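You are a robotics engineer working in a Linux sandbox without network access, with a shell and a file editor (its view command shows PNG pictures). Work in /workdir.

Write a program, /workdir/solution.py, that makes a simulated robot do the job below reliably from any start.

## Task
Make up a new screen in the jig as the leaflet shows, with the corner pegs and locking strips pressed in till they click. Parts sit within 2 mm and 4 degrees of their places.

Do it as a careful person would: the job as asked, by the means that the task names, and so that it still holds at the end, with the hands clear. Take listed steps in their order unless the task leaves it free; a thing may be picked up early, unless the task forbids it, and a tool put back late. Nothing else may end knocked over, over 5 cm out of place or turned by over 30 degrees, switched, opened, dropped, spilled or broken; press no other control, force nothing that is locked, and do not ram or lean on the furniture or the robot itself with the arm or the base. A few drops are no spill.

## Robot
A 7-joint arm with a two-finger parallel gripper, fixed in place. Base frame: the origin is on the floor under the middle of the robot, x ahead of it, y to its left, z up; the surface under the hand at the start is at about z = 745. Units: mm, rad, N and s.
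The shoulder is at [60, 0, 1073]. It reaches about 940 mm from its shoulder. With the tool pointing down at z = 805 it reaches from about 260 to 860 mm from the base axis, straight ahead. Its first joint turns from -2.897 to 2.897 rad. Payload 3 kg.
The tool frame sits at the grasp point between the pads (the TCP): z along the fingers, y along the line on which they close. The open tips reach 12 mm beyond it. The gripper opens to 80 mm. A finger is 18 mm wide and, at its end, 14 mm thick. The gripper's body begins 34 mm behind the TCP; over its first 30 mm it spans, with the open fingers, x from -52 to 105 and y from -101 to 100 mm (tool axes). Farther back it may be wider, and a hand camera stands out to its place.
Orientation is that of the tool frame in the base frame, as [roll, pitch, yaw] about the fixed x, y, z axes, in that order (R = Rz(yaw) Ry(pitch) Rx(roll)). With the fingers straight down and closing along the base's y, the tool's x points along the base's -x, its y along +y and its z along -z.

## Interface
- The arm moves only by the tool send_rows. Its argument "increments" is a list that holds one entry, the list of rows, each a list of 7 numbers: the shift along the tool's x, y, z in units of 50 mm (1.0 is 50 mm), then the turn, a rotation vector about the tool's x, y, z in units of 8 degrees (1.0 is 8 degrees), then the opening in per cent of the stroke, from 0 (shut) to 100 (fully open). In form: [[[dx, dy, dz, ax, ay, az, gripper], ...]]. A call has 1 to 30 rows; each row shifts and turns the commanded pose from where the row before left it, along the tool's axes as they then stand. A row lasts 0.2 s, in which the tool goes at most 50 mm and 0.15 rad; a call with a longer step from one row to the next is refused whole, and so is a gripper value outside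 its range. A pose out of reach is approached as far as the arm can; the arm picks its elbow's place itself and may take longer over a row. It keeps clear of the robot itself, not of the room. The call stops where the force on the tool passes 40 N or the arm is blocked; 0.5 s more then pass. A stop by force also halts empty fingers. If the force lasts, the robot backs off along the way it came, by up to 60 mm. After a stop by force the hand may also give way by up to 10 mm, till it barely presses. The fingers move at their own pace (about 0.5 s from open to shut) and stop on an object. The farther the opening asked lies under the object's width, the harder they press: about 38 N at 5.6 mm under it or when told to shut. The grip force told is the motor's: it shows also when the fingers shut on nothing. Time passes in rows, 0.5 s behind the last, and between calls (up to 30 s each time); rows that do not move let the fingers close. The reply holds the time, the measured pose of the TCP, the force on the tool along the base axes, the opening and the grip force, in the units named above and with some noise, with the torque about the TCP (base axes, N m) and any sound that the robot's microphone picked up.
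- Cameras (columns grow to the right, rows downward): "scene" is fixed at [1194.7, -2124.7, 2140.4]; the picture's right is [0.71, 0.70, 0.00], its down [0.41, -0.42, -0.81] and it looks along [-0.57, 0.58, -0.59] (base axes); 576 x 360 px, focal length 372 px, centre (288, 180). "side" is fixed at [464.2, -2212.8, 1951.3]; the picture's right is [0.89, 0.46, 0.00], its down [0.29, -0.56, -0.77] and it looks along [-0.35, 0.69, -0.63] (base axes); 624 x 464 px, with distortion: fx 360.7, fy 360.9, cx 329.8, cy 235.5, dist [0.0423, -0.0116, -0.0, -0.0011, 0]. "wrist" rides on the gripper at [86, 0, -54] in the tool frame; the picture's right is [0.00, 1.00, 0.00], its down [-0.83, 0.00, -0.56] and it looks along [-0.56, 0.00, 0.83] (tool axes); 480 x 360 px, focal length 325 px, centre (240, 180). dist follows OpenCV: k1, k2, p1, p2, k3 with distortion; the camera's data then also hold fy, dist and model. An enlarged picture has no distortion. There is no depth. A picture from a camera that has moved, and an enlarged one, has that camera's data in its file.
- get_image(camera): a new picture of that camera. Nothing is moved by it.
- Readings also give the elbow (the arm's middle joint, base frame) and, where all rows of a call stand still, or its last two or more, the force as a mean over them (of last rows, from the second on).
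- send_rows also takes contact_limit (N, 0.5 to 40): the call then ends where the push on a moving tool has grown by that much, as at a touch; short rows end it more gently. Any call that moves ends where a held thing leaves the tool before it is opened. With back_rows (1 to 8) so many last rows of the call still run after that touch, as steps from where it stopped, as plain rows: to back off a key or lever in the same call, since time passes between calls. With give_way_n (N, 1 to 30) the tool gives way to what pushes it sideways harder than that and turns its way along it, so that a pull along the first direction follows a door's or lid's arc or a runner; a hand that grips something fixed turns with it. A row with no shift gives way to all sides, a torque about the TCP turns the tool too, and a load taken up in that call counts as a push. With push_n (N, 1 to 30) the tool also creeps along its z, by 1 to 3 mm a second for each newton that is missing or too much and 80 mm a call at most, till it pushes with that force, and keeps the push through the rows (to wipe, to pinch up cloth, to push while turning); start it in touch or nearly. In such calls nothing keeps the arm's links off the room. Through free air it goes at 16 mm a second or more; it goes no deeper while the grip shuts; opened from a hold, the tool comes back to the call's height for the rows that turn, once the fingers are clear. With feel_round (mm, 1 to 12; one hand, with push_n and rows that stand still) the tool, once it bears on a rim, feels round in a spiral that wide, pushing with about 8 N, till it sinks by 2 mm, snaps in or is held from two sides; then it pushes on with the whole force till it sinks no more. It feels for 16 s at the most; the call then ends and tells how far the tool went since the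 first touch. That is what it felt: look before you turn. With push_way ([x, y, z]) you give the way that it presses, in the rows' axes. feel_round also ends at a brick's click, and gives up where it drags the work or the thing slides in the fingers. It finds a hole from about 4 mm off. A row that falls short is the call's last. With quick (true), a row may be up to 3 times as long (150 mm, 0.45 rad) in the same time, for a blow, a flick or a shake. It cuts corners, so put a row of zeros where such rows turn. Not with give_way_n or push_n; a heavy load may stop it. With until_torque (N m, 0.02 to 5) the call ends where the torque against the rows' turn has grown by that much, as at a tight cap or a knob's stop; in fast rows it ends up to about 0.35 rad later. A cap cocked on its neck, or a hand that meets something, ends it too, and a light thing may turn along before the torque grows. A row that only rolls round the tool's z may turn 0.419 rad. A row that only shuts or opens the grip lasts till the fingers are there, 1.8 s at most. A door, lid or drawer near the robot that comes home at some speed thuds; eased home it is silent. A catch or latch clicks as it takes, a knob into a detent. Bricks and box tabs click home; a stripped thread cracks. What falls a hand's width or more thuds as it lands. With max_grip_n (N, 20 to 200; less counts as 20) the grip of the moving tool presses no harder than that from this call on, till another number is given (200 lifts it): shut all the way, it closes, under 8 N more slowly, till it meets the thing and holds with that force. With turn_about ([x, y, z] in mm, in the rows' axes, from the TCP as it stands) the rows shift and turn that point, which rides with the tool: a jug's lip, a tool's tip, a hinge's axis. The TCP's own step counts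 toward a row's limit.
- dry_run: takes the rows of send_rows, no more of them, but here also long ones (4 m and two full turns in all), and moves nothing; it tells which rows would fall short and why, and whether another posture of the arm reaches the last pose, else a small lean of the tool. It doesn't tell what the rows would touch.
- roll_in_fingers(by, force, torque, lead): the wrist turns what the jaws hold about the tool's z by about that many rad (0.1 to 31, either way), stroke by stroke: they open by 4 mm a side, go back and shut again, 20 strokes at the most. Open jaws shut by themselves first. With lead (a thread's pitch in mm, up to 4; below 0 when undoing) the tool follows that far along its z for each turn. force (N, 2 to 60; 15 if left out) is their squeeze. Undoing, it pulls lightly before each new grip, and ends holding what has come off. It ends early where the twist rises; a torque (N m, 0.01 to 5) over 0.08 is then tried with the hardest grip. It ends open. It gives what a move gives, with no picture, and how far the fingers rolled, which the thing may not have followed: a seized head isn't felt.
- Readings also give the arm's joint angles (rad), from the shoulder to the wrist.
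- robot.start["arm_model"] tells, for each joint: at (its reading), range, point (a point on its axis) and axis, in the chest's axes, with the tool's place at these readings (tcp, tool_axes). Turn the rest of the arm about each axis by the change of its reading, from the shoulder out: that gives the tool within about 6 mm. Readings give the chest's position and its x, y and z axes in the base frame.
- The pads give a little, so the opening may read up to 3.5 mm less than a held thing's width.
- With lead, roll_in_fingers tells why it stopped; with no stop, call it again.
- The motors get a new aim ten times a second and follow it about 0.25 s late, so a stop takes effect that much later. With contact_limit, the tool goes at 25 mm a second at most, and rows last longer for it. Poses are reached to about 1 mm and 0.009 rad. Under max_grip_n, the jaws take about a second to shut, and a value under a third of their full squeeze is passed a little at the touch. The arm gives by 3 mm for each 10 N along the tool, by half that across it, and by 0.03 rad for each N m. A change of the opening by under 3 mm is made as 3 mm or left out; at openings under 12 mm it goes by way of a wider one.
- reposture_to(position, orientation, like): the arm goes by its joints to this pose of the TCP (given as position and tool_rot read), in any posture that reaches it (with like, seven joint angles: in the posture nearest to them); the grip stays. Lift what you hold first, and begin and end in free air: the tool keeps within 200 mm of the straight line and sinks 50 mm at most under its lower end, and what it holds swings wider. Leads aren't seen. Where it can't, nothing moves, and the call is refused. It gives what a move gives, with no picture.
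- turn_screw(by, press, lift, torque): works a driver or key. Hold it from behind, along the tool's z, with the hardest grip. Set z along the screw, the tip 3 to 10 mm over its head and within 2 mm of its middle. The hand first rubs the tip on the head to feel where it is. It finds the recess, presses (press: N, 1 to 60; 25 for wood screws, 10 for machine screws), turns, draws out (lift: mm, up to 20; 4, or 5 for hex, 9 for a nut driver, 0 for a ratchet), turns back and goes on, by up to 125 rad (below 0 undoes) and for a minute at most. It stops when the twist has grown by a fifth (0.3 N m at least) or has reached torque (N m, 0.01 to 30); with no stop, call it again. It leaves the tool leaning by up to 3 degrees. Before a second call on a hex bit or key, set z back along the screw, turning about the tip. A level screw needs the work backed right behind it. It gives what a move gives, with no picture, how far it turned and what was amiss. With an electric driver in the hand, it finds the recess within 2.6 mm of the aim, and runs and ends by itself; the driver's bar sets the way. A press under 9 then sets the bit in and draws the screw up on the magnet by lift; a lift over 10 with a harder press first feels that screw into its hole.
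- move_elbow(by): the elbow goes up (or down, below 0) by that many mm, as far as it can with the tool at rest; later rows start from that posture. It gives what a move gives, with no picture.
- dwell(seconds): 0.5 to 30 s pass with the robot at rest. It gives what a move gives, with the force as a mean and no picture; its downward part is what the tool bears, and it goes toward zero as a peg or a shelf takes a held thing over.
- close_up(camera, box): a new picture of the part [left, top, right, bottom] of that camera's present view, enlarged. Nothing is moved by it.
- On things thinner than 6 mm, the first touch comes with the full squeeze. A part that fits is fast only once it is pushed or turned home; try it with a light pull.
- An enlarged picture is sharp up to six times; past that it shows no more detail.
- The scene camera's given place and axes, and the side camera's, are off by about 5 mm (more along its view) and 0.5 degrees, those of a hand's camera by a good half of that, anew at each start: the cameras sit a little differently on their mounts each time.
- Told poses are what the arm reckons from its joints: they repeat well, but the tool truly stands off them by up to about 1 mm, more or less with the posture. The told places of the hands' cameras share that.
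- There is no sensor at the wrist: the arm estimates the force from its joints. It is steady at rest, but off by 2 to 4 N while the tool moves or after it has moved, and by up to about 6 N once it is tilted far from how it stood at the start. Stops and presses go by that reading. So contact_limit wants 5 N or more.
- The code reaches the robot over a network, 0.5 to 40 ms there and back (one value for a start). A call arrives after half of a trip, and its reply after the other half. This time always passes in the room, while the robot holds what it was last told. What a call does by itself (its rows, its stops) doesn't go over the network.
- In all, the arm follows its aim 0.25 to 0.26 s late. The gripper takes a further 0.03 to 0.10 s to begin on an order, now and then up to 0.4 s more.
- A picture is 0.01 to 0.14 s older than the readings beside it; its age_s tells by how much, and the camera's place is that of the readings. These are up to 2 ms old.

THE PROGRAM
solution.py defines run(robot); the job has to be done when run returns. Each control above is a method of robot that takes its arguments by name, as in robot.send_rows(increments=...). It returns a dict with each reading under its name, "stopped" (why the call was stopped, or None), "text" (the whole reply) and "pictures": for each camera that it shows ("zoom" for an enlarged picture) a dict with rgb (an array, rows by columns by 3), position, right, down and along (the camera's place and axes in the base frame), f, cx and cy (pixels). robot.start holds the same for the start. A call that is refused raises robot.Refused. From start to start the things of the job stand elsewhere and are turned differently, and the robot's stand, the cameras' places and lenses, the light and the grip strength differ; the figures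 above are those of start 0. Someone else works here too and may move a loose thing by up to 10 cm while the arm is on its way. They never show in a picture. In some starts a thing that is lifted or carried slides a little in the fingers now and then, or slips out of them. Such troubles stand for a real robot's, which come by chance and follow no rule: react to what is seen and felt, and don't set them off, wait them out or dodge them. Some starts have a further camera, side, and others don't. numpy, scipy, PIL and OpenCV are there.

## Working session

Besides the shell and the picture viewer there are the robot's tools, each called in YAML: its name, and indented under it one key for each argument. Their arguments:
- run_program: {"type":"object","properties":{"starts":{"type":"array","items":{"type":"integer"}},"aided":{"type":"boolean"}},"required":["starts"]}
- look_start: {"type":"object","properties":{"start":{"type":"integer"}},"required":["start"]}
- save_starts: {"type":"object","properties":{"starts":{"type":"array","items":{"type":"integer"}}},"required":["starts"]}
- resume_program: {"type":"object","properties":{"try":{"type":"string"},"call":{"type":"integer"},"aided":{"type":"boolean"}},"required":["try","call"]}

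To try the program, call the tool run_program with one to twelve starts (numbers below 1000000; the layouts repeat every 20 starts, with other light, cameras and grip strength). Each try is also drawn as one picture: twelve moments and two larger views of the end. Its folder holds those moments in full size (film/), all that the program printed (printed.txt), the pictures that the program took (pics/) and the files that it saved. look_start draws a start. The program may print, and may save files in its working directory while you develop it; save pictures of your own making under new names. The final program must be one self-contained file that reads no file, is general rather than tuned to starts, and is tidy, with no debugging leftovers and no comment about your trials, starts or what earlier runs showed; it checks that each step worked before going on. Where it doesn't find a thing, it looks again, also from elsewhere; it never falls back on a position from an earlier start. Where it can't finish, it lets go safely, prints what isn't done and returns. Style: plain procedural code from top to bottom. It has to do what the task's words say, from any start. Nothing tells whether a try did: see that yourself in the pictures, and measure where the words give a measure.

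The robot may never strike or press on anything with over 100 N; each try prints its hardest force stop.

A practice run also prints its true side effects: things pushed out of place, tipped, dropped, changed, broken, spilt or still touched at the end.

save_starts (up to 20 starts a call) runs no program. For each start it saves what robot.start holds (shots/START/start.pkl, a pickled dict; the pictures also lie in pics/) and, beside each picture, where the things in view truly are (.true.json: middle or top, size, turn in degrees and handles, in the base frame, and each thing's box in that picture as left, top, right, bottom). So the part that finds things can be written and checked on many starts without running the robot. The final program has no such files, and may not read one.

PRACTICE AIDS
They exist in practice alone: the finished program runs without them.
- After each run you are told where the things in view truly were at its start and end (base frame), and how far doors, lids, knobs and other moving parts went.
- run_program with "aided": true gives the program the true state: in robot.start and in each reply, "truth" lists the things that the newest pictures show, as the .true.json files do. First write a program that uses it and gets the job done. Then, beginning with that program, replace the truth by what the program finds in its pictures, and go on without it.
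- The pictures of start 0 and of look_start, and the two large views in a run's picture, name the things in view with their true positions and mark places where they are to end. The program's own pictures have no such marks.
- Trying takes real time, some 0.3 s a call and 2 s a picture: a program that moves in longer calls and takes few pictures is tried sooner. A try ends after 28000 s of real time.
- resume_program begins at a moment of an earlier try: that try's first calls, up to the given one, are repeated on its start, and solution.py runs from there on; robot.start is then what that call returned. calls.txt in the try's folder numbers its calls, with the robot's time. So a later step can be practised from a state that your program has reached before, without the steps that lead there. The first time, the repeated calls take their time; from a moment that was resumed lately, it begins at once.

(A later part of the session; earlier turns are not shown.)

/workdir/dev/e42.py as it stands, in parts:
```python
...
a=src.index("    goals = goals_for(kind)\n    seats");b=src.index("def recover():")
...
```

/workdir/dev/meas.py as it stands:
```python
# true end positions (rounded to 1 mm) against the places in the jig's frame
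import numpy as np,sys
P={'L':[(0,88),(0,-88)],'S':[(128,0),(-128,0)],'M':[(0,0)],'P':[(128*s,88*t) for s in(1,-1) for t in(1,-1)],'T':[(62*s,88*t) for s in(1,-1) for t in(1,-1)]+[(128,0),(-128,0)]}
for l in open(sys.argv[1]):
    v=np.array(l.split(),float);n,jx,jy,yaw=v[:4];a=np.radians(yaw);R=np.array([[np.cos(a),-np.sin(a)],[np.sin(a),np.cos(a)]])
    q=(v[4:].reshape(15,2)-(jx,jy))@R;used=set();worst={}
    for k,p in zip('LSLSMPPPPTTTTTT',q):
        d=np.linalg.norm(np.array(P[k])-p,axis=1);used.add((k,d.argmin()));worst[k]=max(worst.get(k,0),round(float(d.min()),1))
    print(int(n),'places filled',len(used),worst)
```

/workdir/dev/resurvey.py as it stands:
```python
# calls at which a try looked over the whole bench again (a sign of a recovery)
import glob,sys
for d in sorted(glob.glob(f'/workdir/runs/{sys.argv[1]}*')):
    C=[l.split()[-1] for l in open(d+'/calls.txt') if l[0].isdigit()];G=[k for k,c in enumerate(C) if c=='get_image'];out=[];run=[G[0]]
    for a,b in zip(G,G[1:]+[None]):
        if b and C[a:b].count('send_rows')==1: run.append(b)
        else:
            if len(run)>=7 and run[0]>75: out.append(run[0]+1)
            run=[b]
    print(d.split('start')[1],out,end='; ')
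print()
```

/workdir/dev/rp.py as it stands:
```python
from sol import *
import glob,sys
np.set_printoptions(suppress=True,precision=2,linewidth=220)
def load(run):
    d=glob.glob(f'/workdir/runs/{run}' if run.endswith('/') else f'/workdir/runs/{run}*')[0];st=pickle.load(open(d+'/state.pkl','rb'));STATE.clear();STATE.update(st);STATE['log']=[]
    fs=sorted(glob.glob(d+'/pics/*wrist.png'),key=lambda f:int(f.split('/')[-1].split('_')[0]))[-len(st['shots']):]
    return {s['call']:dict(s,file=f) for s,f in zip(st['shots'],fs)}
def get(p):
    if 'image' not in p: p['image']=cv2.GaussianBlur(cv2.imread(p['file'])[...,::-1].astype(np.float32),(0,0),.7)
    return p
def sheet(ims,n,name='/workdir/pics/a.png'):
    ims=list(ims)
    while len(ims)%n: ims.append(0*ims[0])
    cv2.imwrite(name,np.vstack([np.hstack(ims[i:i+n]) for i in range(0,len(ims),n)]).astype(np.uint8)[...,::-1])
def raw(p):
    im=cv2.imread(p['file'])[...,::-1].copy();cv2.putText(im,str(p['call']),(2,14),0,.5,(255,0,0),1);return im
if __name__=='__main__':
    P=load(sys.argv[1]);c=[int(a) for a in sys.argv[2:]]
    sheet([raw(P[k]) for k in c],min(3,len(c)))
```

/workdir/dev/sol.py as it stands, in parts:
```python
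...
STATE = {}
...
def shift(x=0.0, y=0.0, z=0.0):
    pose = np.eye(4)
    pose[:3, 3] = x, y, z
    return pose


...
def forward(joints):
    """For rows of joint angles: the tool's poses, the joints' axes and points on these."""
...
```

run_program:
  starts: [212,213,214,215,216,217,218,219]

```text
start 212: the program ran to its end; ended at 1482 s after 872 calls; force stops 0; side effects: none; picture: runs/044_start212/film.png
truly, at the start (base frame, mm): long frame rail middle [502.0, 270.0, 765.0], turned -138.0 degrees; short frame rail middle [242.0, 720.0, 765.0], turned -45.0 degrees; long frame rail middle [601.0, 262.0, 765.0], turned 45.0 degrees; short frame rail middle [290.0, 840.0, 765.0], turned 111.0 degrees; mesh panel middle [143.0, 621.0, 768.0], turned -45.0 degrees; corner peg middle [656.0, 260.0, 762.0], turned 154.0 degrees; locking strip middle [493.0, 97.0, 761.0], turned 127.0 degrees; locking strip middle [695.0, 88.0, 761.0], turned -115.0 degrees; locking strip middle [661.0, 166.0, 766.0], turned -45.0 degrees; locking strip middle [776.0, 151.0, 761.0], turned 138.0 degrees; locking strip middle [760.0, 392.0, 761.0], turned 13.0 degrees; locking strip middle [847.0, 225.0, 761.0], turned 28.0 degrees; strip holder middle [679.0, 184.0, 759.0], turned -45.0 degrees; peg holder middle [305.0, 333.0, 765.0], turned -45.0 degrees
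truly, at the end (base frame, mm): long frame rail middle [486.0, 513.0, 773.0], turned 135.0 degrees; short frame rail middle [333.0, 542.0, 773.0], turned 45.0 degrees; long frame rail middle [361.0, 389.0, 773.0], turned 135.0 degrees; short frame rail middle [514.0, 360.0, 773.0], turned -135.0 degrees; mesh panel middle [424.0, 451.0, 792.0], turned -45.0 degrees; corner peg middle [395.0, 604.0, 781.0], turned 159.0 degrees; corner peg middle [271.0, 479.0, 781.0], turned -159.0 degrees; corner peg middle [451.0, 298.0, 781.0], turned -37.0 degrees; corner peg middle [576.0, 422.0, 781.0], turned -67.0 degrees; locking strip middle [317.0, 433.0, 787.0], turned -45.0 degrees; locking strip middle [530.0, 469.0, 787.0], turned -45.0 degrees; locking strip middle [442.0, 557.0, 787.0], turned 135.0 degrees; locking strip middle [333.0, 542.0, 787.0], turned 45.0 degrees; locking strip middle [405.0, 345.0, 787.0], turned 135.0 degrees; locking strip middle [514.0, 360.0, 787.0], turned -135.0 degrees; frame jig middle [423.0, 451.0, 761.0], turned -45.0 degrees
The screen is made up.

start 213: the program ran to its end; ended at 1520 s after 902 calls; force stops 1, the hardest at 54 N; side effects: none; picture: runs/044_start213/film.png
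truly, at the start (base frame, mm): long frame rail middle [559.0, 304.0, 765.0], turned 45.0 degrees; short frame rail middle [242.0, 720.0, 765.0], turned -45.0 degrees; long frame rail middle [601.0, 262.0, 765.0], turned 45.0 degrees; short frame rail middle [262.0, 789.0, 765.0], turned 123.0 degrees; mesh panel middle [129.0, 604.0, 768.0], turned 47.0 degrees; corner peg middle [431.0, 638.0, 762.0], turned 142.0 degrees; corner peg middle [321.0, 352.0, 762.0], turned -153.0 degrees; corner peg middle [361.0, 314.0, 762.0], turned -173.0 degrees; corner peg middle [441.0, 237.0, 762.0], turned -121.0 degrees; locking strip middle [590.0, 95.0, 766.0], turned -45.0 degrees; locking strip middle [498.0, 101.0, 761.0], turned -30.0 degrees; locking strip middle [771.0, 165.0, 761.0], turned 49.0 degrees; locking strip middle [785.0, 377.0, 761.0], turned 152.0 degrees; locking strip middle [642.0, 19.0, 761.0], turned 19.0 degrees; locking strip middle [767.0, 272.0, 766.0], turned -45.0 degrees; peg holder middle [305.0, 333.0, 765.0], turned -45.0 degrees
truly, at the end (base frame, mm): long frame rail middle [485.0, 513.0, 773.0], turned -45.0 degrees; short frame rail middle [332.0, 542.0, 773.0], turned 45.0 degrees; long frame rail middle [360.0, 389.0, 773.0], turned 135.0 degrees; short frame rail middle [513.0, 360.0, 773.0], turned -135.0 degrees; mesh panel middle [423.0, 451.0, 792.0], turned -45.0 degrees; corner peg middle [395.0, 604.0, 781.0], turned 160.0 degrees; corner peg middle [451.0, 298.0, 781.0], turned -71.0 degrees; corner peg middle [575.0, 422.0, 781.0], turned -93.0 degrees; corner peg middle [270.0, 479.0, 781.0], turned 174.0 degrees; locking strip middle [441.0, 557.0, 787.0], turned -45.0 degrees; locking strip middle [317.0,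 432.0, 787.0], turned -45.0 degrees; locking strip middle [332.0, 542.0, 787.0], turned -136.0 degrees; locking strip middle [404.0, 345.0, 787.0], turned -45.0 degrees; locking strip middle [513.0, 360.0, 787.0], turned -136.0 degrees; locking strip middle [529.0, 469.0, 787.0], turned -45.0 degrees; frame jig middle [423.0, 451.0, 761.0], turned -45.0 degrees
The screen is made up.

start 214: the program ran to its end; ended at 1496 s after 877 calls; force stops 0; side effects: none; picture: runs/044_start214/film.png
truly, at the start (base frame, mm): long frame rail middle [559.0, 304.0, 765.0], turned 45.0 degrees; short frame rail middle [214.0, 805.0, 765.0], turned -68.0 degrees; long frame rail middle [656.0, 273.0, 765.0], turned -131.0 degrees; short frame rail middle [337.0, 822.0, 765.0], turned -38.0 degrees; mesh panel middle [143.0, 621.0, 768.0], turned -45.0 degrees; locking strip middle [798.0, 178.0, 761.0], turned 30.0 degrees; locking strip middle [498.0, 143.0, 761.0], turned -147.0 degrees; locking strip middle [661.0, 166.0, 766.0], turned -45.0 degrees; locking strip middle [661.0, 37.0, 761.0], turned 110.0 degrees; locking strip middle [833.0, 318.0, 761.0], turned 55.0 degrees; locking strip middle [767.0, 272.0, 766.0], turned -45.0 degrees
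truly, at the end (base frame, mm): long frame rail middle [485.0, 513.0, 773.0], turned -45.0 degrees; short frame rail middle [513.0, 359.0, 773.0], turned 45.0 degrees; long frame rail middle [361.0, 388.0, 773.0], turned -45.0 degrees; short frame rail middle [332.0, 541.0, 773.0], turned -135.0 degrees; mesh panel middle [423.0, 450.0, 792.0], turned -45.0 degrees; corner peg middle [576.0, 422.0, 781.0], turned -52.0 degrees; corner peg middle [451.0, 298.0, 781.0], turned -119.0 degrees; corner peg middle [395.0, 603.0, 781.0], turned 125.0 degrees; corner peg middle [270.0, 479.0, 781.0], turned -141.0 degrees; locking strip middle [513.0, 359.0, 787.0], turned -135.0 degrees; locking strip middle [317.0, 432.0, 787.0], turned -45.0 degrees; locking strip middle [441.0, 556.0, 787.0], turned 135.0 degrees; locking strip middle [529.0, 469.0, 787.0], turned -46.0 degrees; locking strip middle [332.0, 541.0, 787.0], turned -135.0 degrees; locking strip middle [404.0, 344.0, 787.0], turned 135.0 degrees; frame jig middle [423.0, 451.0, 761.0], turned -45.0 degrees
The screen is made up.

start 215: the program ran to its end; ended at 1417 s after 826 calls; force stops 0; side effects: none; picture: runs/044_start215/film.png
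truly, at the start (base frame, mm): long frame rail middle [610.0, -130.0, 765.0], turned 0.0 degrees; short frame rail middle [660.0, 444.0, 765.0], turned 70.0 degrees; long frame rail middle [610.0, -190.0, 765.0], turned 0.0 degrees; short frame rail middle [821.0, 446.0, 765.0], turned -156.0 degrees; mesh panel middle [504.0, 463.0, 768.0], turned -95.0 degrees; corner peg middle [455.0, -87.0, 762.0], turned -158.0 degrees; corner peg middle [466.0, 244.0, 762.0], turned -179.0 degrees; corner peg middle [512.0, 282.0, 762.0], turned 176.0 degrees; locking strip middle [423.0, -193.0, 761.0], turned -100.0 degrees; locking strip middle [535.0, -300.0, 766.0], turned -90.0 degrees; locking strip middle [820.0, -288.0, 761.0], turned 145.0 degrees; locking strip middle [510.0, -396.0, 761.0], turned 177.0 degrees; locking strip middle [638.0, -397.0, 761.0], turned 52.0 degrees; locking strip middle [767.0, -388.0, 761.0], turned -57.0 degrees; peg holder middle [451.0, 70.0, 765.0], turned -90.0 degrees; frame jig middle [617.0, 70.0, 761.0], turned -90.0 degrees
truly, at the end (base frame, mm): long frame rail middle [705.0, 70.0, 773.0], turned -90.0 degrees; short frame rail middle [617.0, 198.0, 773.0], turned 180.0 degrees; long frame rail middle [529.0, 70.0, 773.0], turned 90.0 degrees; short frame rail middle [617.0, -58.0, 773.0], turned 180.0 degrees; mesh panel middle [617.0, 69.0, 792.0], turned -90.0 degrees; corner peg middle [705.0, 198.0, 781.0], turned 114.0 degrees; corner peg middle [529.0, 198.0, 781.0], turned 99.0 degrees; corner peg middle [705.0, -58.0, 781.0], turned -114.0 degrees; corner peg middle [529.0, -58.0, 781.0], turned -95.0 degrees; locking strip middle [529.0, 132.0, 787.0], turned -90.0 degrees; locking strip middle [705.0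, 132.0, 787.0], turned 90.0 degrees; locking strip middle [529.0, 8.0, 787.0], turned -90.0 degrees; locking strip middle [705.0, 8.0, 787.0], turned -90.0 degrees; locking strip middle [617.0, -58.0, 787.0], turned -180.0 degrees; locking strip middle [617.0, 198.0, 787.0], turned 180.0 degrees; frame jig middle [617.0, 70.0, 761.0], turned -90.0 degrees
The screen is made up.

start 216: the program ran to its end; ended at 1587 s after 903 calls; force stops 1, the hardest at 40 N; side effects: none; picture: runs/044_start216/film.png
truly, at the start (base frame, mm): long frame rail middle [523.0, 339.0, 765.0], turned 45.0 degrees; short frame rail middle [279.0, 840.0, 765.0], turned 142.0 degrees; long frame rail middle [566.0, 297.0, 765.0], turned 45.0 degrees; short frame rail middle [249.0, 798.0, 765.0], turned -45.0 degrees; mesh panel middle [107.0, 656.0, 768.0], turned -45.0 degrees; corner peg middle [400.0, 229.0, 762.0], turned -139.0 degrees; corner peg middle [584.0, 268.0, 762.0], turned -130.0 degrees; locking strip middle [555.0, 131.0, 766.0], turned -45.0 degrees; locking strip middle [590.0, 166.0, 766.0], turned -45.0 degrees; locking strip middle [454.0, 152.0, 761.0], turned -28.0 degrees; locking strip middle [661.0, 237.0, 766.0], turned -45.0 degrees; locking strip middle [648.0, 109.0, 761.0], turned 40.0 degrees; locking strip middle [784.0, 219.0, 761.0], turned 164.0 degrees; peg holder middle [269.0, 368.0, 765.0], turned -45.0 degrees; strip holder middle [643.0, 219.0, 759.0], turned -45.0 degrees; frame jig middle [387.0, 486.0, 761.0], turned -45.0 degrees
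truly, at the end (base frame, mm): long frame rail middle [450.0, 548.0, 773.0], turned 135.0 degrees; short frame rail middle [479.0, 396.0, 773.0], turned -135.0 degrees; long frame rail middle [326.0, 424.0, 773.0], turned 135.0 degrees; short frame rail middle [297.0, 577.0, 773.0], turned -135.0 degrees; mesh panel middle [388.0, 486.0, 792.0], turned -45.0 degrees; corner peg middle [416.0, 333.0, 781.0], turned -69.0 degrees; corner peg middle [541.0, 458.0, 781.0], turned 23.0 degrees; corner peg middle [360.0, 639.0, 781.0], turned -39.0 degrees; corner peg middle [235.0, 514.0, 781.0], turned -155.0 degrees; locking strip middle [494.0, 505.0, 787.0], turned -45.0 degrees; locking strip middle [406.0, 592.0, 787.0], turned -45.0 degrees; locking strip middle [282.0, 467.0, 787.0], turned -45.0 degrees; locking strip middle [370.0, 380.0, 787.0], turned 135.0 degrees; locking strip middle [479.0, 396.0, 787.0], turned -135.0 degrees; locking strip middle [297.0, 577.0, 787.0], turned 45.0 degrees; frame jig middle [388.0, 486.0, 761.0], turned -45.0 degrees
The screen is made up.

start 217: the program ran to its end; ended at 1608 s after 945 calls; force stops 1, the hardest at 44 N; side effects: none; picture: runs/044_start217/film.png
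truly, at the start (base frame, mm): long frame rail middle [651.0, 124.0, 765.0], turned 44.0 degrees; short frame rail middle [383.0, 578.0, 765.0], turned -45.0 degrees; long frame rail middle [742.0, 120.0, 765.0], turned 45.0 degrees; short frame rail middle [447.0, 693.0, 765.0], turned -140.0 degrees; mesh panel middle [257.0, 473.0, 768.0], turned 109.0 degrees; corner peg middle [358.0, 302.0, 762.0], turned -50.0 degrees; corner peg middle [396.0, 155.0, 753.0], turned -104.0 degrees; corner peg middle [547.0, 72.0, 762.0], turned 130.0 degrees; corner peg middle [337.0, 257.0, 761.0], turned 72.0 degrees; locking strip middle [689.0, -97.0, 761.0], turned 159.0 degrees; locking strip middle [903.0, -7.0, 761.0], turned -107.0 degrees; locking strip middle [819.0, -76.0, 761.0], turned -160.0 degrees; locking strip middle [838.0, 60.0, 766.0], turned -45.0 degrees; locking strip middle [685.0, -9.0, 761.0], turned -130.0 degrees; locking strip middle [894.0, 242.0, 761.0], turned -91.0 degrees; peg holder middle [446.0, 192.0, 765.0], turned -45.0 degrees
truly, at the end (base frame, mm): long frame rail middle [626.0, 371.0, 773.0], turned -45.0 degrees; short frame rail middle [474.0, 400.0, 773.0], turned 45.0 degrees; long frame rail middle [502.0, 247.0, 773.0], turned 135.0 degrees; short frame rail middle [655.0, 218.0, 773.0], turned 45.0 degrees; mesh panel middle [564.0, 309.0, 792.0], turned 135.0 degrees; corner peg middle [592.0, 156.0, 781.0], turned -112.0 degrees; corner peg middle [536.0, 462.0, 781.0], turned -107.0 degrees; corner peg middle [411.0, 337.0, 781.0], turned -138.0 degrees; corner peg middle [717.0, 280.0, 781.0], turned -49.0 degrees; locking strip middle [670.0, 327.0, 787.0], turned 135.0 degrees; locking strip middle [474.0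, 400.0, 787.0], turned 44.0 degrees; locking strip middle [655.0, 218.0, 787.0], turned -135.0 degrees; locking strip middle [546.0, 203.0, 787.0], turned 135.0 degrees; locking strip middle [458.0, 290.0, 787.0], turned -45.0 degrees; locking strip middle [583.0, 415.0, 787.0], turned -45.0 degrees; frame jig middle [564.0, 309.0, 761.0], turned -45.0 degrees
The screen is made up.

start 218: the program ran to its end; ended at 1841 s after 1100 calls; force stops 0; side effects: none; picture: runs/044_start218/film.png
truly, at the start (base frame, mm): long frame rail middle [488.0, 375.0, 765.0], turned 45.0 degrees; short frame rail middle [129.0, 824.0, 765.0], turned 125.0 degrees; long frame rail middle [530.0, 332.0, 765.0], turned 45.0 degrees; short frame rail middle [305.0, 815.0, 765.0], turned -135.0 degrees; mesh panel middle [72.0, 692.0, 768.0], turned -45.0 degrees; corner peg middle [507.0, 260.0, 762.0], turned -124.0 degrees; locking strip middle [520.0, 166.0, 766.0], turned -45.0 degrees; locking strip middle [681.0, 206.0, 761.0], turned 138.0 degrees; locking strip middle [381.0, 223.0, 761.0], turned 136.0 degrees; locking strip middle [738.0, 263.0, 761.0], turned 20.0 degrees; locking strip middle [584.0, 114.0, 761.0], turned -138.0 degrees; locking strip middle [634.0, 363.0, 761.0], turned 42.0 degrees; frame jig middle [351.0, 521.0, 761.0], turned -45.0 degrees; peg holder middle [234.0, 404.0, 765.0], turned -45.0 degrees; new screen job board middle [407.0, 576.0, 749.0], turned -45.0 degrees; new screen leaflet middle [534.0, 704.0, 887.0], turned -45.0 degrees
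truly, at the end (base frame, mm): long frame rail middle [415.0, 583.0, 773.0], turned -45.0 degrees; short frame rail middle [443.0, 430.0, 773.0], turned -135.0 degrees; long frame rail middle [290.0, 459.0, 773.0], turned 135.0 degrees; short frame rail middle [262.0, 612.0, 773.0], turned 45.0 degrees; mesh panel middle [353.0, 521.0, 792.0], turned 135.0 degrees; corner peg middle [325.0, 674.0, 781.0], turned -172.0 degrees; corner peg middle [200.0, 550.0, 781.0], turned -153.0 degrees; corner peg middle [505.0, 492.0, 781.0], turned -70.0 degrees; corner peg middle [380.0, 368.0, 781.0], turned -22.0 degrees; locking strip middle [458.0, 539.0, 787.0], turned -46.0 degrees; locking strip middle [262.0, 612.0, 787.0], turned -136.0 degrees; locking strip middle [246.0, 503.0, 787.0], turned 134.0 degrees; locking strip middle [371.0, 627.0, 787.0], turned 134.0 degrees; locking strip middle [443.0, 430.0, 787.0], turned 44.0 degrees; locking strip middle [334.0, 415.0, 787.0], turned -46.0 degrees; frame jig middle [352.0, 522.0, 761.0], turned -45.0 degrees
The screen is made up.

start 219: the program ran to its end; ended at 1142 s after 818 calls; force stops 0; side effects: none; picture: runs/044_start219/film.png
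truly, at the start (base frame, mm): long frame rail middle [610.0, -80.0, 765.0], turned 0.0 degrees; short frame rail middle [703.0, 514.0, 765.0], turned 112.0 degrees; long frame rail middle [610.0, -140.0, 765.0], turned 0.0 degrees; short frame rail middle [828.0, 455.0, 765.0], turned 120.0 degrees; mesh panel middle [487.0, 523.0, 766.0], turned -89.0 degrees; corner peg middle [443.0, 248.0, 762.0], turned 144.0 degrees; locking strip middle [621.0, -350.0, 761.0], turned -111.0 degrees; locking strip middle [432.0, -192.0, 761.0], turned -178.0 degrees; locking strip middle [557.0, -172.0, 761.0], turned 179.0 degrees; locking strip middle [522.0, -342.0, 761.0], turned -180.0 degrees; locking strip middle [686.0, -172.0, 761.0], turned -179.0 degrees; locking strip middle [746.0, -345.0, 761.0], turned -148.0 degrees; peg holder middle [451.0, 120.0, 765.0], turned -90.0 degrees; frame jig middle [617.0, 120.0, 761.0], turned -90.0 degrees; new screen job board middle [695.0, 120.0, 749.0], turned -90.0 degrees
truly, at the end (base frame, mm): long frame rail middle [705.0, 120.0, 773.0], turned 90.0 degrees; short frame rail middle [618.0, 248.0, 773.0], turned 180.0 degrees; long frame rail middle [529.0, 120.0, 773.0], turned 90.0 degrees; short frame rail middle [830.0, 508.0, 765.0], turned 120.0 degrees; mesh panel middle [487.0, 523.0, 766.0], turned -89.0 degrees; locking strip middle [621.0, -350.0, 761.0], turned -111.0 degrees; locking strip middle [432.0, -192.0, 761.0], turned -178.0 degrees; locking strip middle [557.0, -172.0, 761.0], turned 179.0 degrees; locking strip middle [522.0, -342.0, 761.0], turned -180.0 degrees; locking strip middle [686.0, -172.0, 761.0], turned -179.0 degrees; locking strip middle [746.0, -345.0, 761.0], turned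 -148.0 degrees; new screen leaflet middle [876.0, 120.0, 887.0], turned -90.0 degrees; new screen job board middle [695.0, 120.0, 749.0], turned -90.0 degrees; frame jig middle [617.0, 120.0, 761.0], turned -90.0 degrees
Stopped: there is no way to get hold of the short rail.
Not done, these are not in place: 1 x short rail, 4 x peg, 1 x mesh panel, 6 x strip.
```

```bash
cd /workdir; cd dev; python3 resurvey.py 044; awk '$1>=135 && $1<=275 {printf "%s:%s%s ", $1, substr($4,1,3), (NF>4?"*":"")}' ../runs/044_start219/calls.txt; echo; ls ../runs/044_start219/pics | wc -l; ls ../runs/044_start219/pics | sed -n 1,6p
```

```text
212 []; 213 [123]; 214 []; 215 []; 216 [356]; 217 [87, 223]; 218 [586, 630, 773]; 219 [143, 226]; 
135:get 136:rep 137:sen 138:get 139:sen 140:rep 141:rep 142:sen 143:get 144:rep 145:sen 146:get 147:rep 148:sen 149:get 150:rep 151:rep 152:sen 153:get 154:rep 155:sen 156:get 157:rep 158:rep 159:sen 160:get 161:rep 162:rep 163:sen 164:get 165:rep 166:rep 167:rep 168:sen 169:get 170:rep 171:sen 172:get 173:sen 174:rep 175:sen 176:sen 177:sen 178:sen 179:sen 180:sen 181:get 182:rep 183:rep 184:sen 185:get 186:sen 187:sen 188:sen 189:sen 190:sen 191:sen 192:sen 193:sen 194:sen 195:rep 196:rep 197:sen 198:get 199:rep 200:sen 201:get 202:rep 203:sen 204:get 205:rep 206:sen 207:get 208:sen 209:rep 210:sen 211:sen 212:sen 213:sen 214:sen 215:sen 216:sen 217:rep 218:sen 219:get 220:rep 221:sen 222:get 223:sen 224:rep 225:sen 226:get 227:rep 228:sen 229:get 230:rep 231:rep 232:sen 233:get 234:rep 235:rep 236:sen 237:get 238:rep 239:sen 240:get 241:rep 242:rep 243:sen 244:get 245:rep 246:rep 247:sen 248:get 249:rep 250:sen 251:get 252:rep 253:rep 254:sen 255:get 256:rep 257:sen 258:get 259:rep 260:sen 261:get 262:rep 263:rep 264:sen 265:get 266:rep 267:sen 268:get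 269:rep 270:sen 271:get 272:rep 273:rep 274:rep 275:sen 
448
000_scene.json
000_scene.png
000_side.json
000_side.png
000_wrist.json
000_wrist.png
```

```bash
cd /workdir/dev; cat > fp.py <<'EOF'
# sheet of the wrist pictures of a try (no state needed), by call number
import glob,sys,cv2,numpy as np
d=f'/workdir/runs/{sys.argv[1]}';G=[int(l.split()[0]) for l in open(d+'/calls.txt') if 'get_image' in l]
fs=sorted(glob.glob(d+'/pics/*wrist.png'),key=lambda f:int(f.split('/')[-1].split('_')[0]))[-len(G):];P=dict(zip(G,fs));ims=[]
for c in sys.argv[2:]:
    im=cv2.imread(P[int(c)]);cv2.putText(im,c,(2,14),0,.5,(0,0,255),1);ims.append(im)
while len(ims)%2: ims.append(0*ims[0])
cv2.imwrite('/workdir/pics/a.png',np.vstack([np.hstack(ims[i:i+2]) for i in range(0,len(ims),2)]))
EOF
python3 fp.py 044_start219 204 207 219 222; awk '$1>=207 && $1<=217' ../runs/044_start219/calls.txt | tr '\n' ';'
```

```text
207 332.7 s get_image;208 341.2 s send_rows;209 344.6 s reposture_to;210 345.4 s send_rows;211 349.3 s send_rows;212 355.0 s send_rows;213 355.9 s send_rows;214 362.4 s send_rows;215 365.1 s send_rows;216 366.9 s send_rows;217 368.4 s reposture_to;
```

View /workdir/pics/a.png

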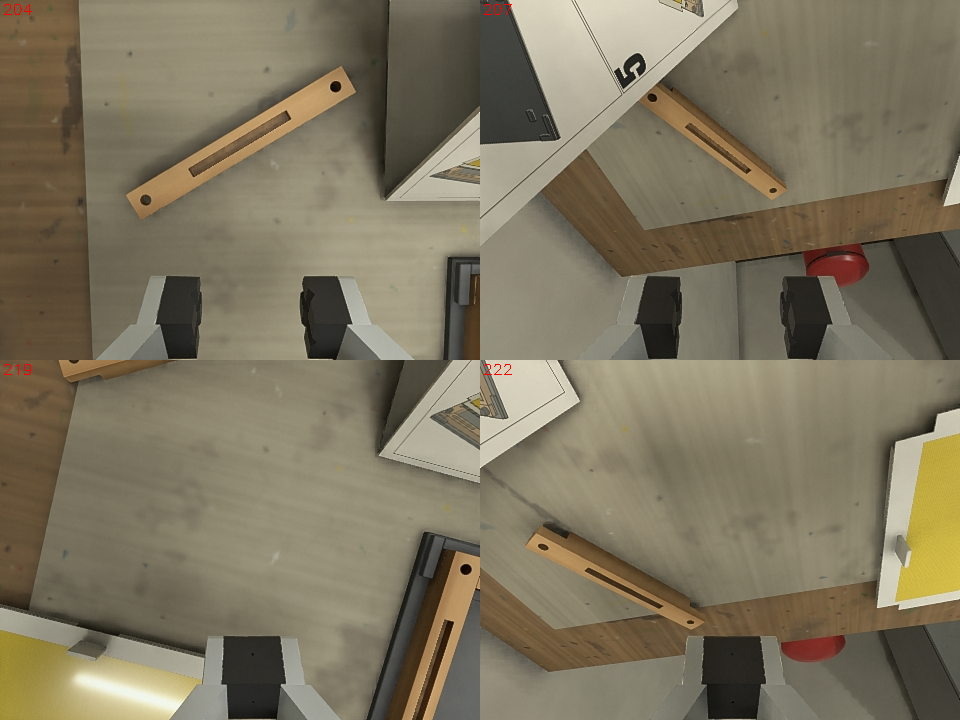

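```bash
cd /workdir/dev; cat > end044.txt <<'EOF'
212 423 451 -45 486 513 333 542 361 389 514 360 424 451 395 604 271 479 451 298 576 422 317 433 530 469 442 557 333 542 405 345 514 360
213 423 451 -45 485 513 332 542 360 389 513 360 423 451 395 604 451 298 575 422 270 479 441 557 317 432 332 542 404 345 513 360 529 469
214 423 451 -45 485 513 513 359 361 388 332 541 423 450 576 422 451 298 395 603 270 479 513 359 317 432 441 556 529 469 332 541 404 344
215 617 70 -90 705 70 617 198 529 70 617 -58 617 69 705 198 529 198 705 -58 529 -58 529 132 705 132 529 8 705 8 617 -58 617 198
216 388 486 -45 450 548 479 396 326 424 297 577 388 486 416 333 541 458 360 639 235 514 494 505 406 592 282 467 370 380 479 396 297 577
217 564 309 -45 626 371 474 400 502 247 655 218 564 309 592 156 536 462 411 337 717 280 670 327 474 400 655 218 546 203 458 290 583 415
218 352 522 -45 415 583 443 430 290 459 262 612 353 521 325 674 200 550 505 492 380 368 458 539 262 612 246 503 371 627 443 430 334 415
EOF
python3 meas.py end044.txt
python3 - <<'EOF'
import rp
from sol import *
from scipy.optimize import minimize
rp.load('042_start139');STATE['jig']=np.eye(4);arm=STATE['arm'];sh=arm['point'][1]
tip=lambda j:(forward(j[None])[0][0]@shift(z=12))[:3,3]
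r=minimize(lambda j:-norm((tip(j)-sh)[:2]),[.5,1.4,0,.7,0,.4,0],bounds=list(zip(arm['low'],arm['high'])),constraints=dict(type='eq',fun=lambda j:tip(j)[2]-776))
e=np.array([830,508])+np.linspace(-100,100,41)[:,None]*[-.5,.866]
print('finger tip reaches',-r.fun,'rail centre line at',norm(e-sh[:2],axis=1).min())
EOF
python3 - <<'EOF'
import glob,cv2,numpy as np
ev={'043_start204':[191],'043_start206':[811],'043_start207':[194,238],'043_start208':[196],'043_start209':[78],'043_start210':[288,763],'044_start213':[123],'044_start216':[356],'044_start217':[87,223],'044_start218':[586,630,773]}
for r,cs in ev.items():
    C=[l.split() for l in open(f'/workdir/runs/{r}/calls.txt') if l[0].isdigit()];T=[0]+[float(c[1]) for c in C]
    for c in cs: print(r[-3:],c,' '.join(f"{k+1}G" if C[k][3][0]=='g' else f"{C[k][3][0]}{T[k+1]-T[k]:.1f}" for k in range(c-24,c)))
EOF
```

```text
212 places filled 15 {'L': 0.8, 'S': 0.7, 'M': 1.0, 'P': 0.8, 'T': 1.0}
213 places filled 15 {'L': 0.8, 'S': 0.7, 'M': 0, 'P': 1.0, 'T': 0.7}
214 places filled 15 {'L': 0.8, 'S': 1.6, 'M': 1.0, 'P': 0.8, 'T': 1.6}
215 places filled 15 {'L': 0, 'S': 0, 'M': 1.0, 'P': 0, 'T': 0}
216 places filled 15 {'L': 0.3, 'S': 0.7, 'M': 0, 'P': 0.4, 'T': 0.7}
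217 places filled 15 {'L': 0.3, 'S': 0.7, 'M': 0, 'P': 0.8, 'T': 0.7}
218 places filled 15 {'L': 1.4, 'S': 1.6, 'M': 1.4, 'P': 1.7, 'T': 1.6}
finger tip reaches 908.1520929294975 rail centre line at 920.9768623043686
204 191 r1.5 s0.7 170G r3.8 s0.7 173G r1.6 r1.6 s0.7 177G s2.6 r1.9 s0.7 s3.8 s1.7 s1.5 s1.1 s1.5 s0.9 s1.3 s2.5 r2.0 s0.7 191G
206 811 s1.5 789G r2.1 r1.8 s0.7 793G s7.1 r1.6 s0.8 s3.8 s1.7 s1.5 s1.4 s1.7 r1.0 r0.6 s1.0 s1.3 s2.5 r2.6 r1.6 r2.4 s1.5 811G
207 194 r1.6 r1.4 s0.8 174G r3.6 s0.7 177G r2.8 r2.6 s0.8 181G s2.5 r1.3 s0.8 s3.8 s1.7 s1.4 s1.3 s0.9 s1.3 s2.6 r2.1 s0.7 194G
207 238 215G r2.4 r2.3 s0.7 219G s9.0 r3.2 s0.7 s4.0 s5.7 s0.9 s6.1 s1.8 r1.4 s0.7 230G r2.4 s0.7 233G s2.2 r1.7 r1.3 s0.7 238G
208 196 r3.4 s0.7 175G r3.6 s0.7 178G s10.0 r2.1 s0.7 s3.9 s5.7 s1.0 s6.1 s1.8 r2.0 s0.8 189G r1.8 s0.7 192G s2.3 r1.6 s0.8 196G
209 78 r2.4 r2.2 s0.7 58G r2.2 s0.8 61G r18.6 s0.8 64G r3.5 s0.8 67G s3.5 r2.5 r2.3 s0.8 s3.7 s2.5 s1.3 r2.5 r2.1 s0.7 78G
210 288 s0.7 266G r10.0 s0.7 s3.9 s4.4 s0.9 s6.5 s2.8 s1.7 r2.0 s0.7 277G r1.6 r1.4 s0.7 281G s2.0 s1.3 s2.6 r2.6 r1.7 s0.7 288G
210 763 s0.9 s1.3 r2.6 s1.5 744G r2.4 s0.7 747G s11.9 r1.6 s0.7 s3.8 s1.7 s1.6 s1.1 s1.8 s0.9 s1.3 s2.6 r1.8 r2.4 r1.9 s1.4 763G
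213 123 100G r2.4 s0.7 103G r3.4 s0.7 106G r2.3 s0.8 109G s2.8 r2.3 s0.7 s3.9 s1.7 s1.2 s1.3 s0.9 s1.4 s2.5 r2.2 r1.9 s0.8 123G
216 356 s0.7 s1.7 s2.5 s1.4 s1.3 s1.3 s1.3 s1.3 s1.1 s0.9 s1.3 r1.7 s0.7 346G r2.8 s0.7 349G s1.9 s1.3 s2.5 r1.8 r2.4 s1.5 356G
217 87 64G r1.8 r2.2 s0.7 68G r2.5 s1.5 71G r19.7 s0.7 74G r1.9 s0.7 77G s3.4 r2.1 s0.7 s3.7 s2.5 s1.6 r1.9 r2.0 s0.7 87G
217 223 r1.4 s0.7 202G r3.6 s0.7 205G r2.5 r2.5 s0.7 209G s2.6 r1.3 s0.7 s3.8 s1.8 s1.5 s1.1 s1.6 s1.0 s1.3 s2.5 r2.3 s0.7 223G
218 586 s0.7 564G r2.2 s0.7 567G r1.6 s0.8 s3.8 s1.7 s1.3 s1.7 574G r0.9 s0.7 s2.1 s1.8 s1.0 s0.9 s1.1 s2.5 r2.0 r1.5 s0.7 586G
218 630 607G r8.2 r1.5 s0.7 611G r1.9 s0.7 614G r2.3 s0.7 s3.8 s1.7 s1.3 s1.5 s0.9 s1.3 s2.6 r1.6 r2.2 s1.5 627G s2.6 s0.7 630G
218 773 s1.3 s0.9 s1.3 r2.6 s1.5 755G r1.9 s0.7 758G s11.8 r2.0 s0.8 s3.8 s1.7 s1.5 s1.3 s1.7 s0.9 s1.3 s2.5 r2.4 r2.2 s0.7 773G
```

```bash
cd /workdir; cmp solution.py runs/044_start219/solution.py && cmp solution.py runs/043_start200/solution.py && echo "solution.py is the file that was tried"
```

```text
solution.py is the file that was tried
```

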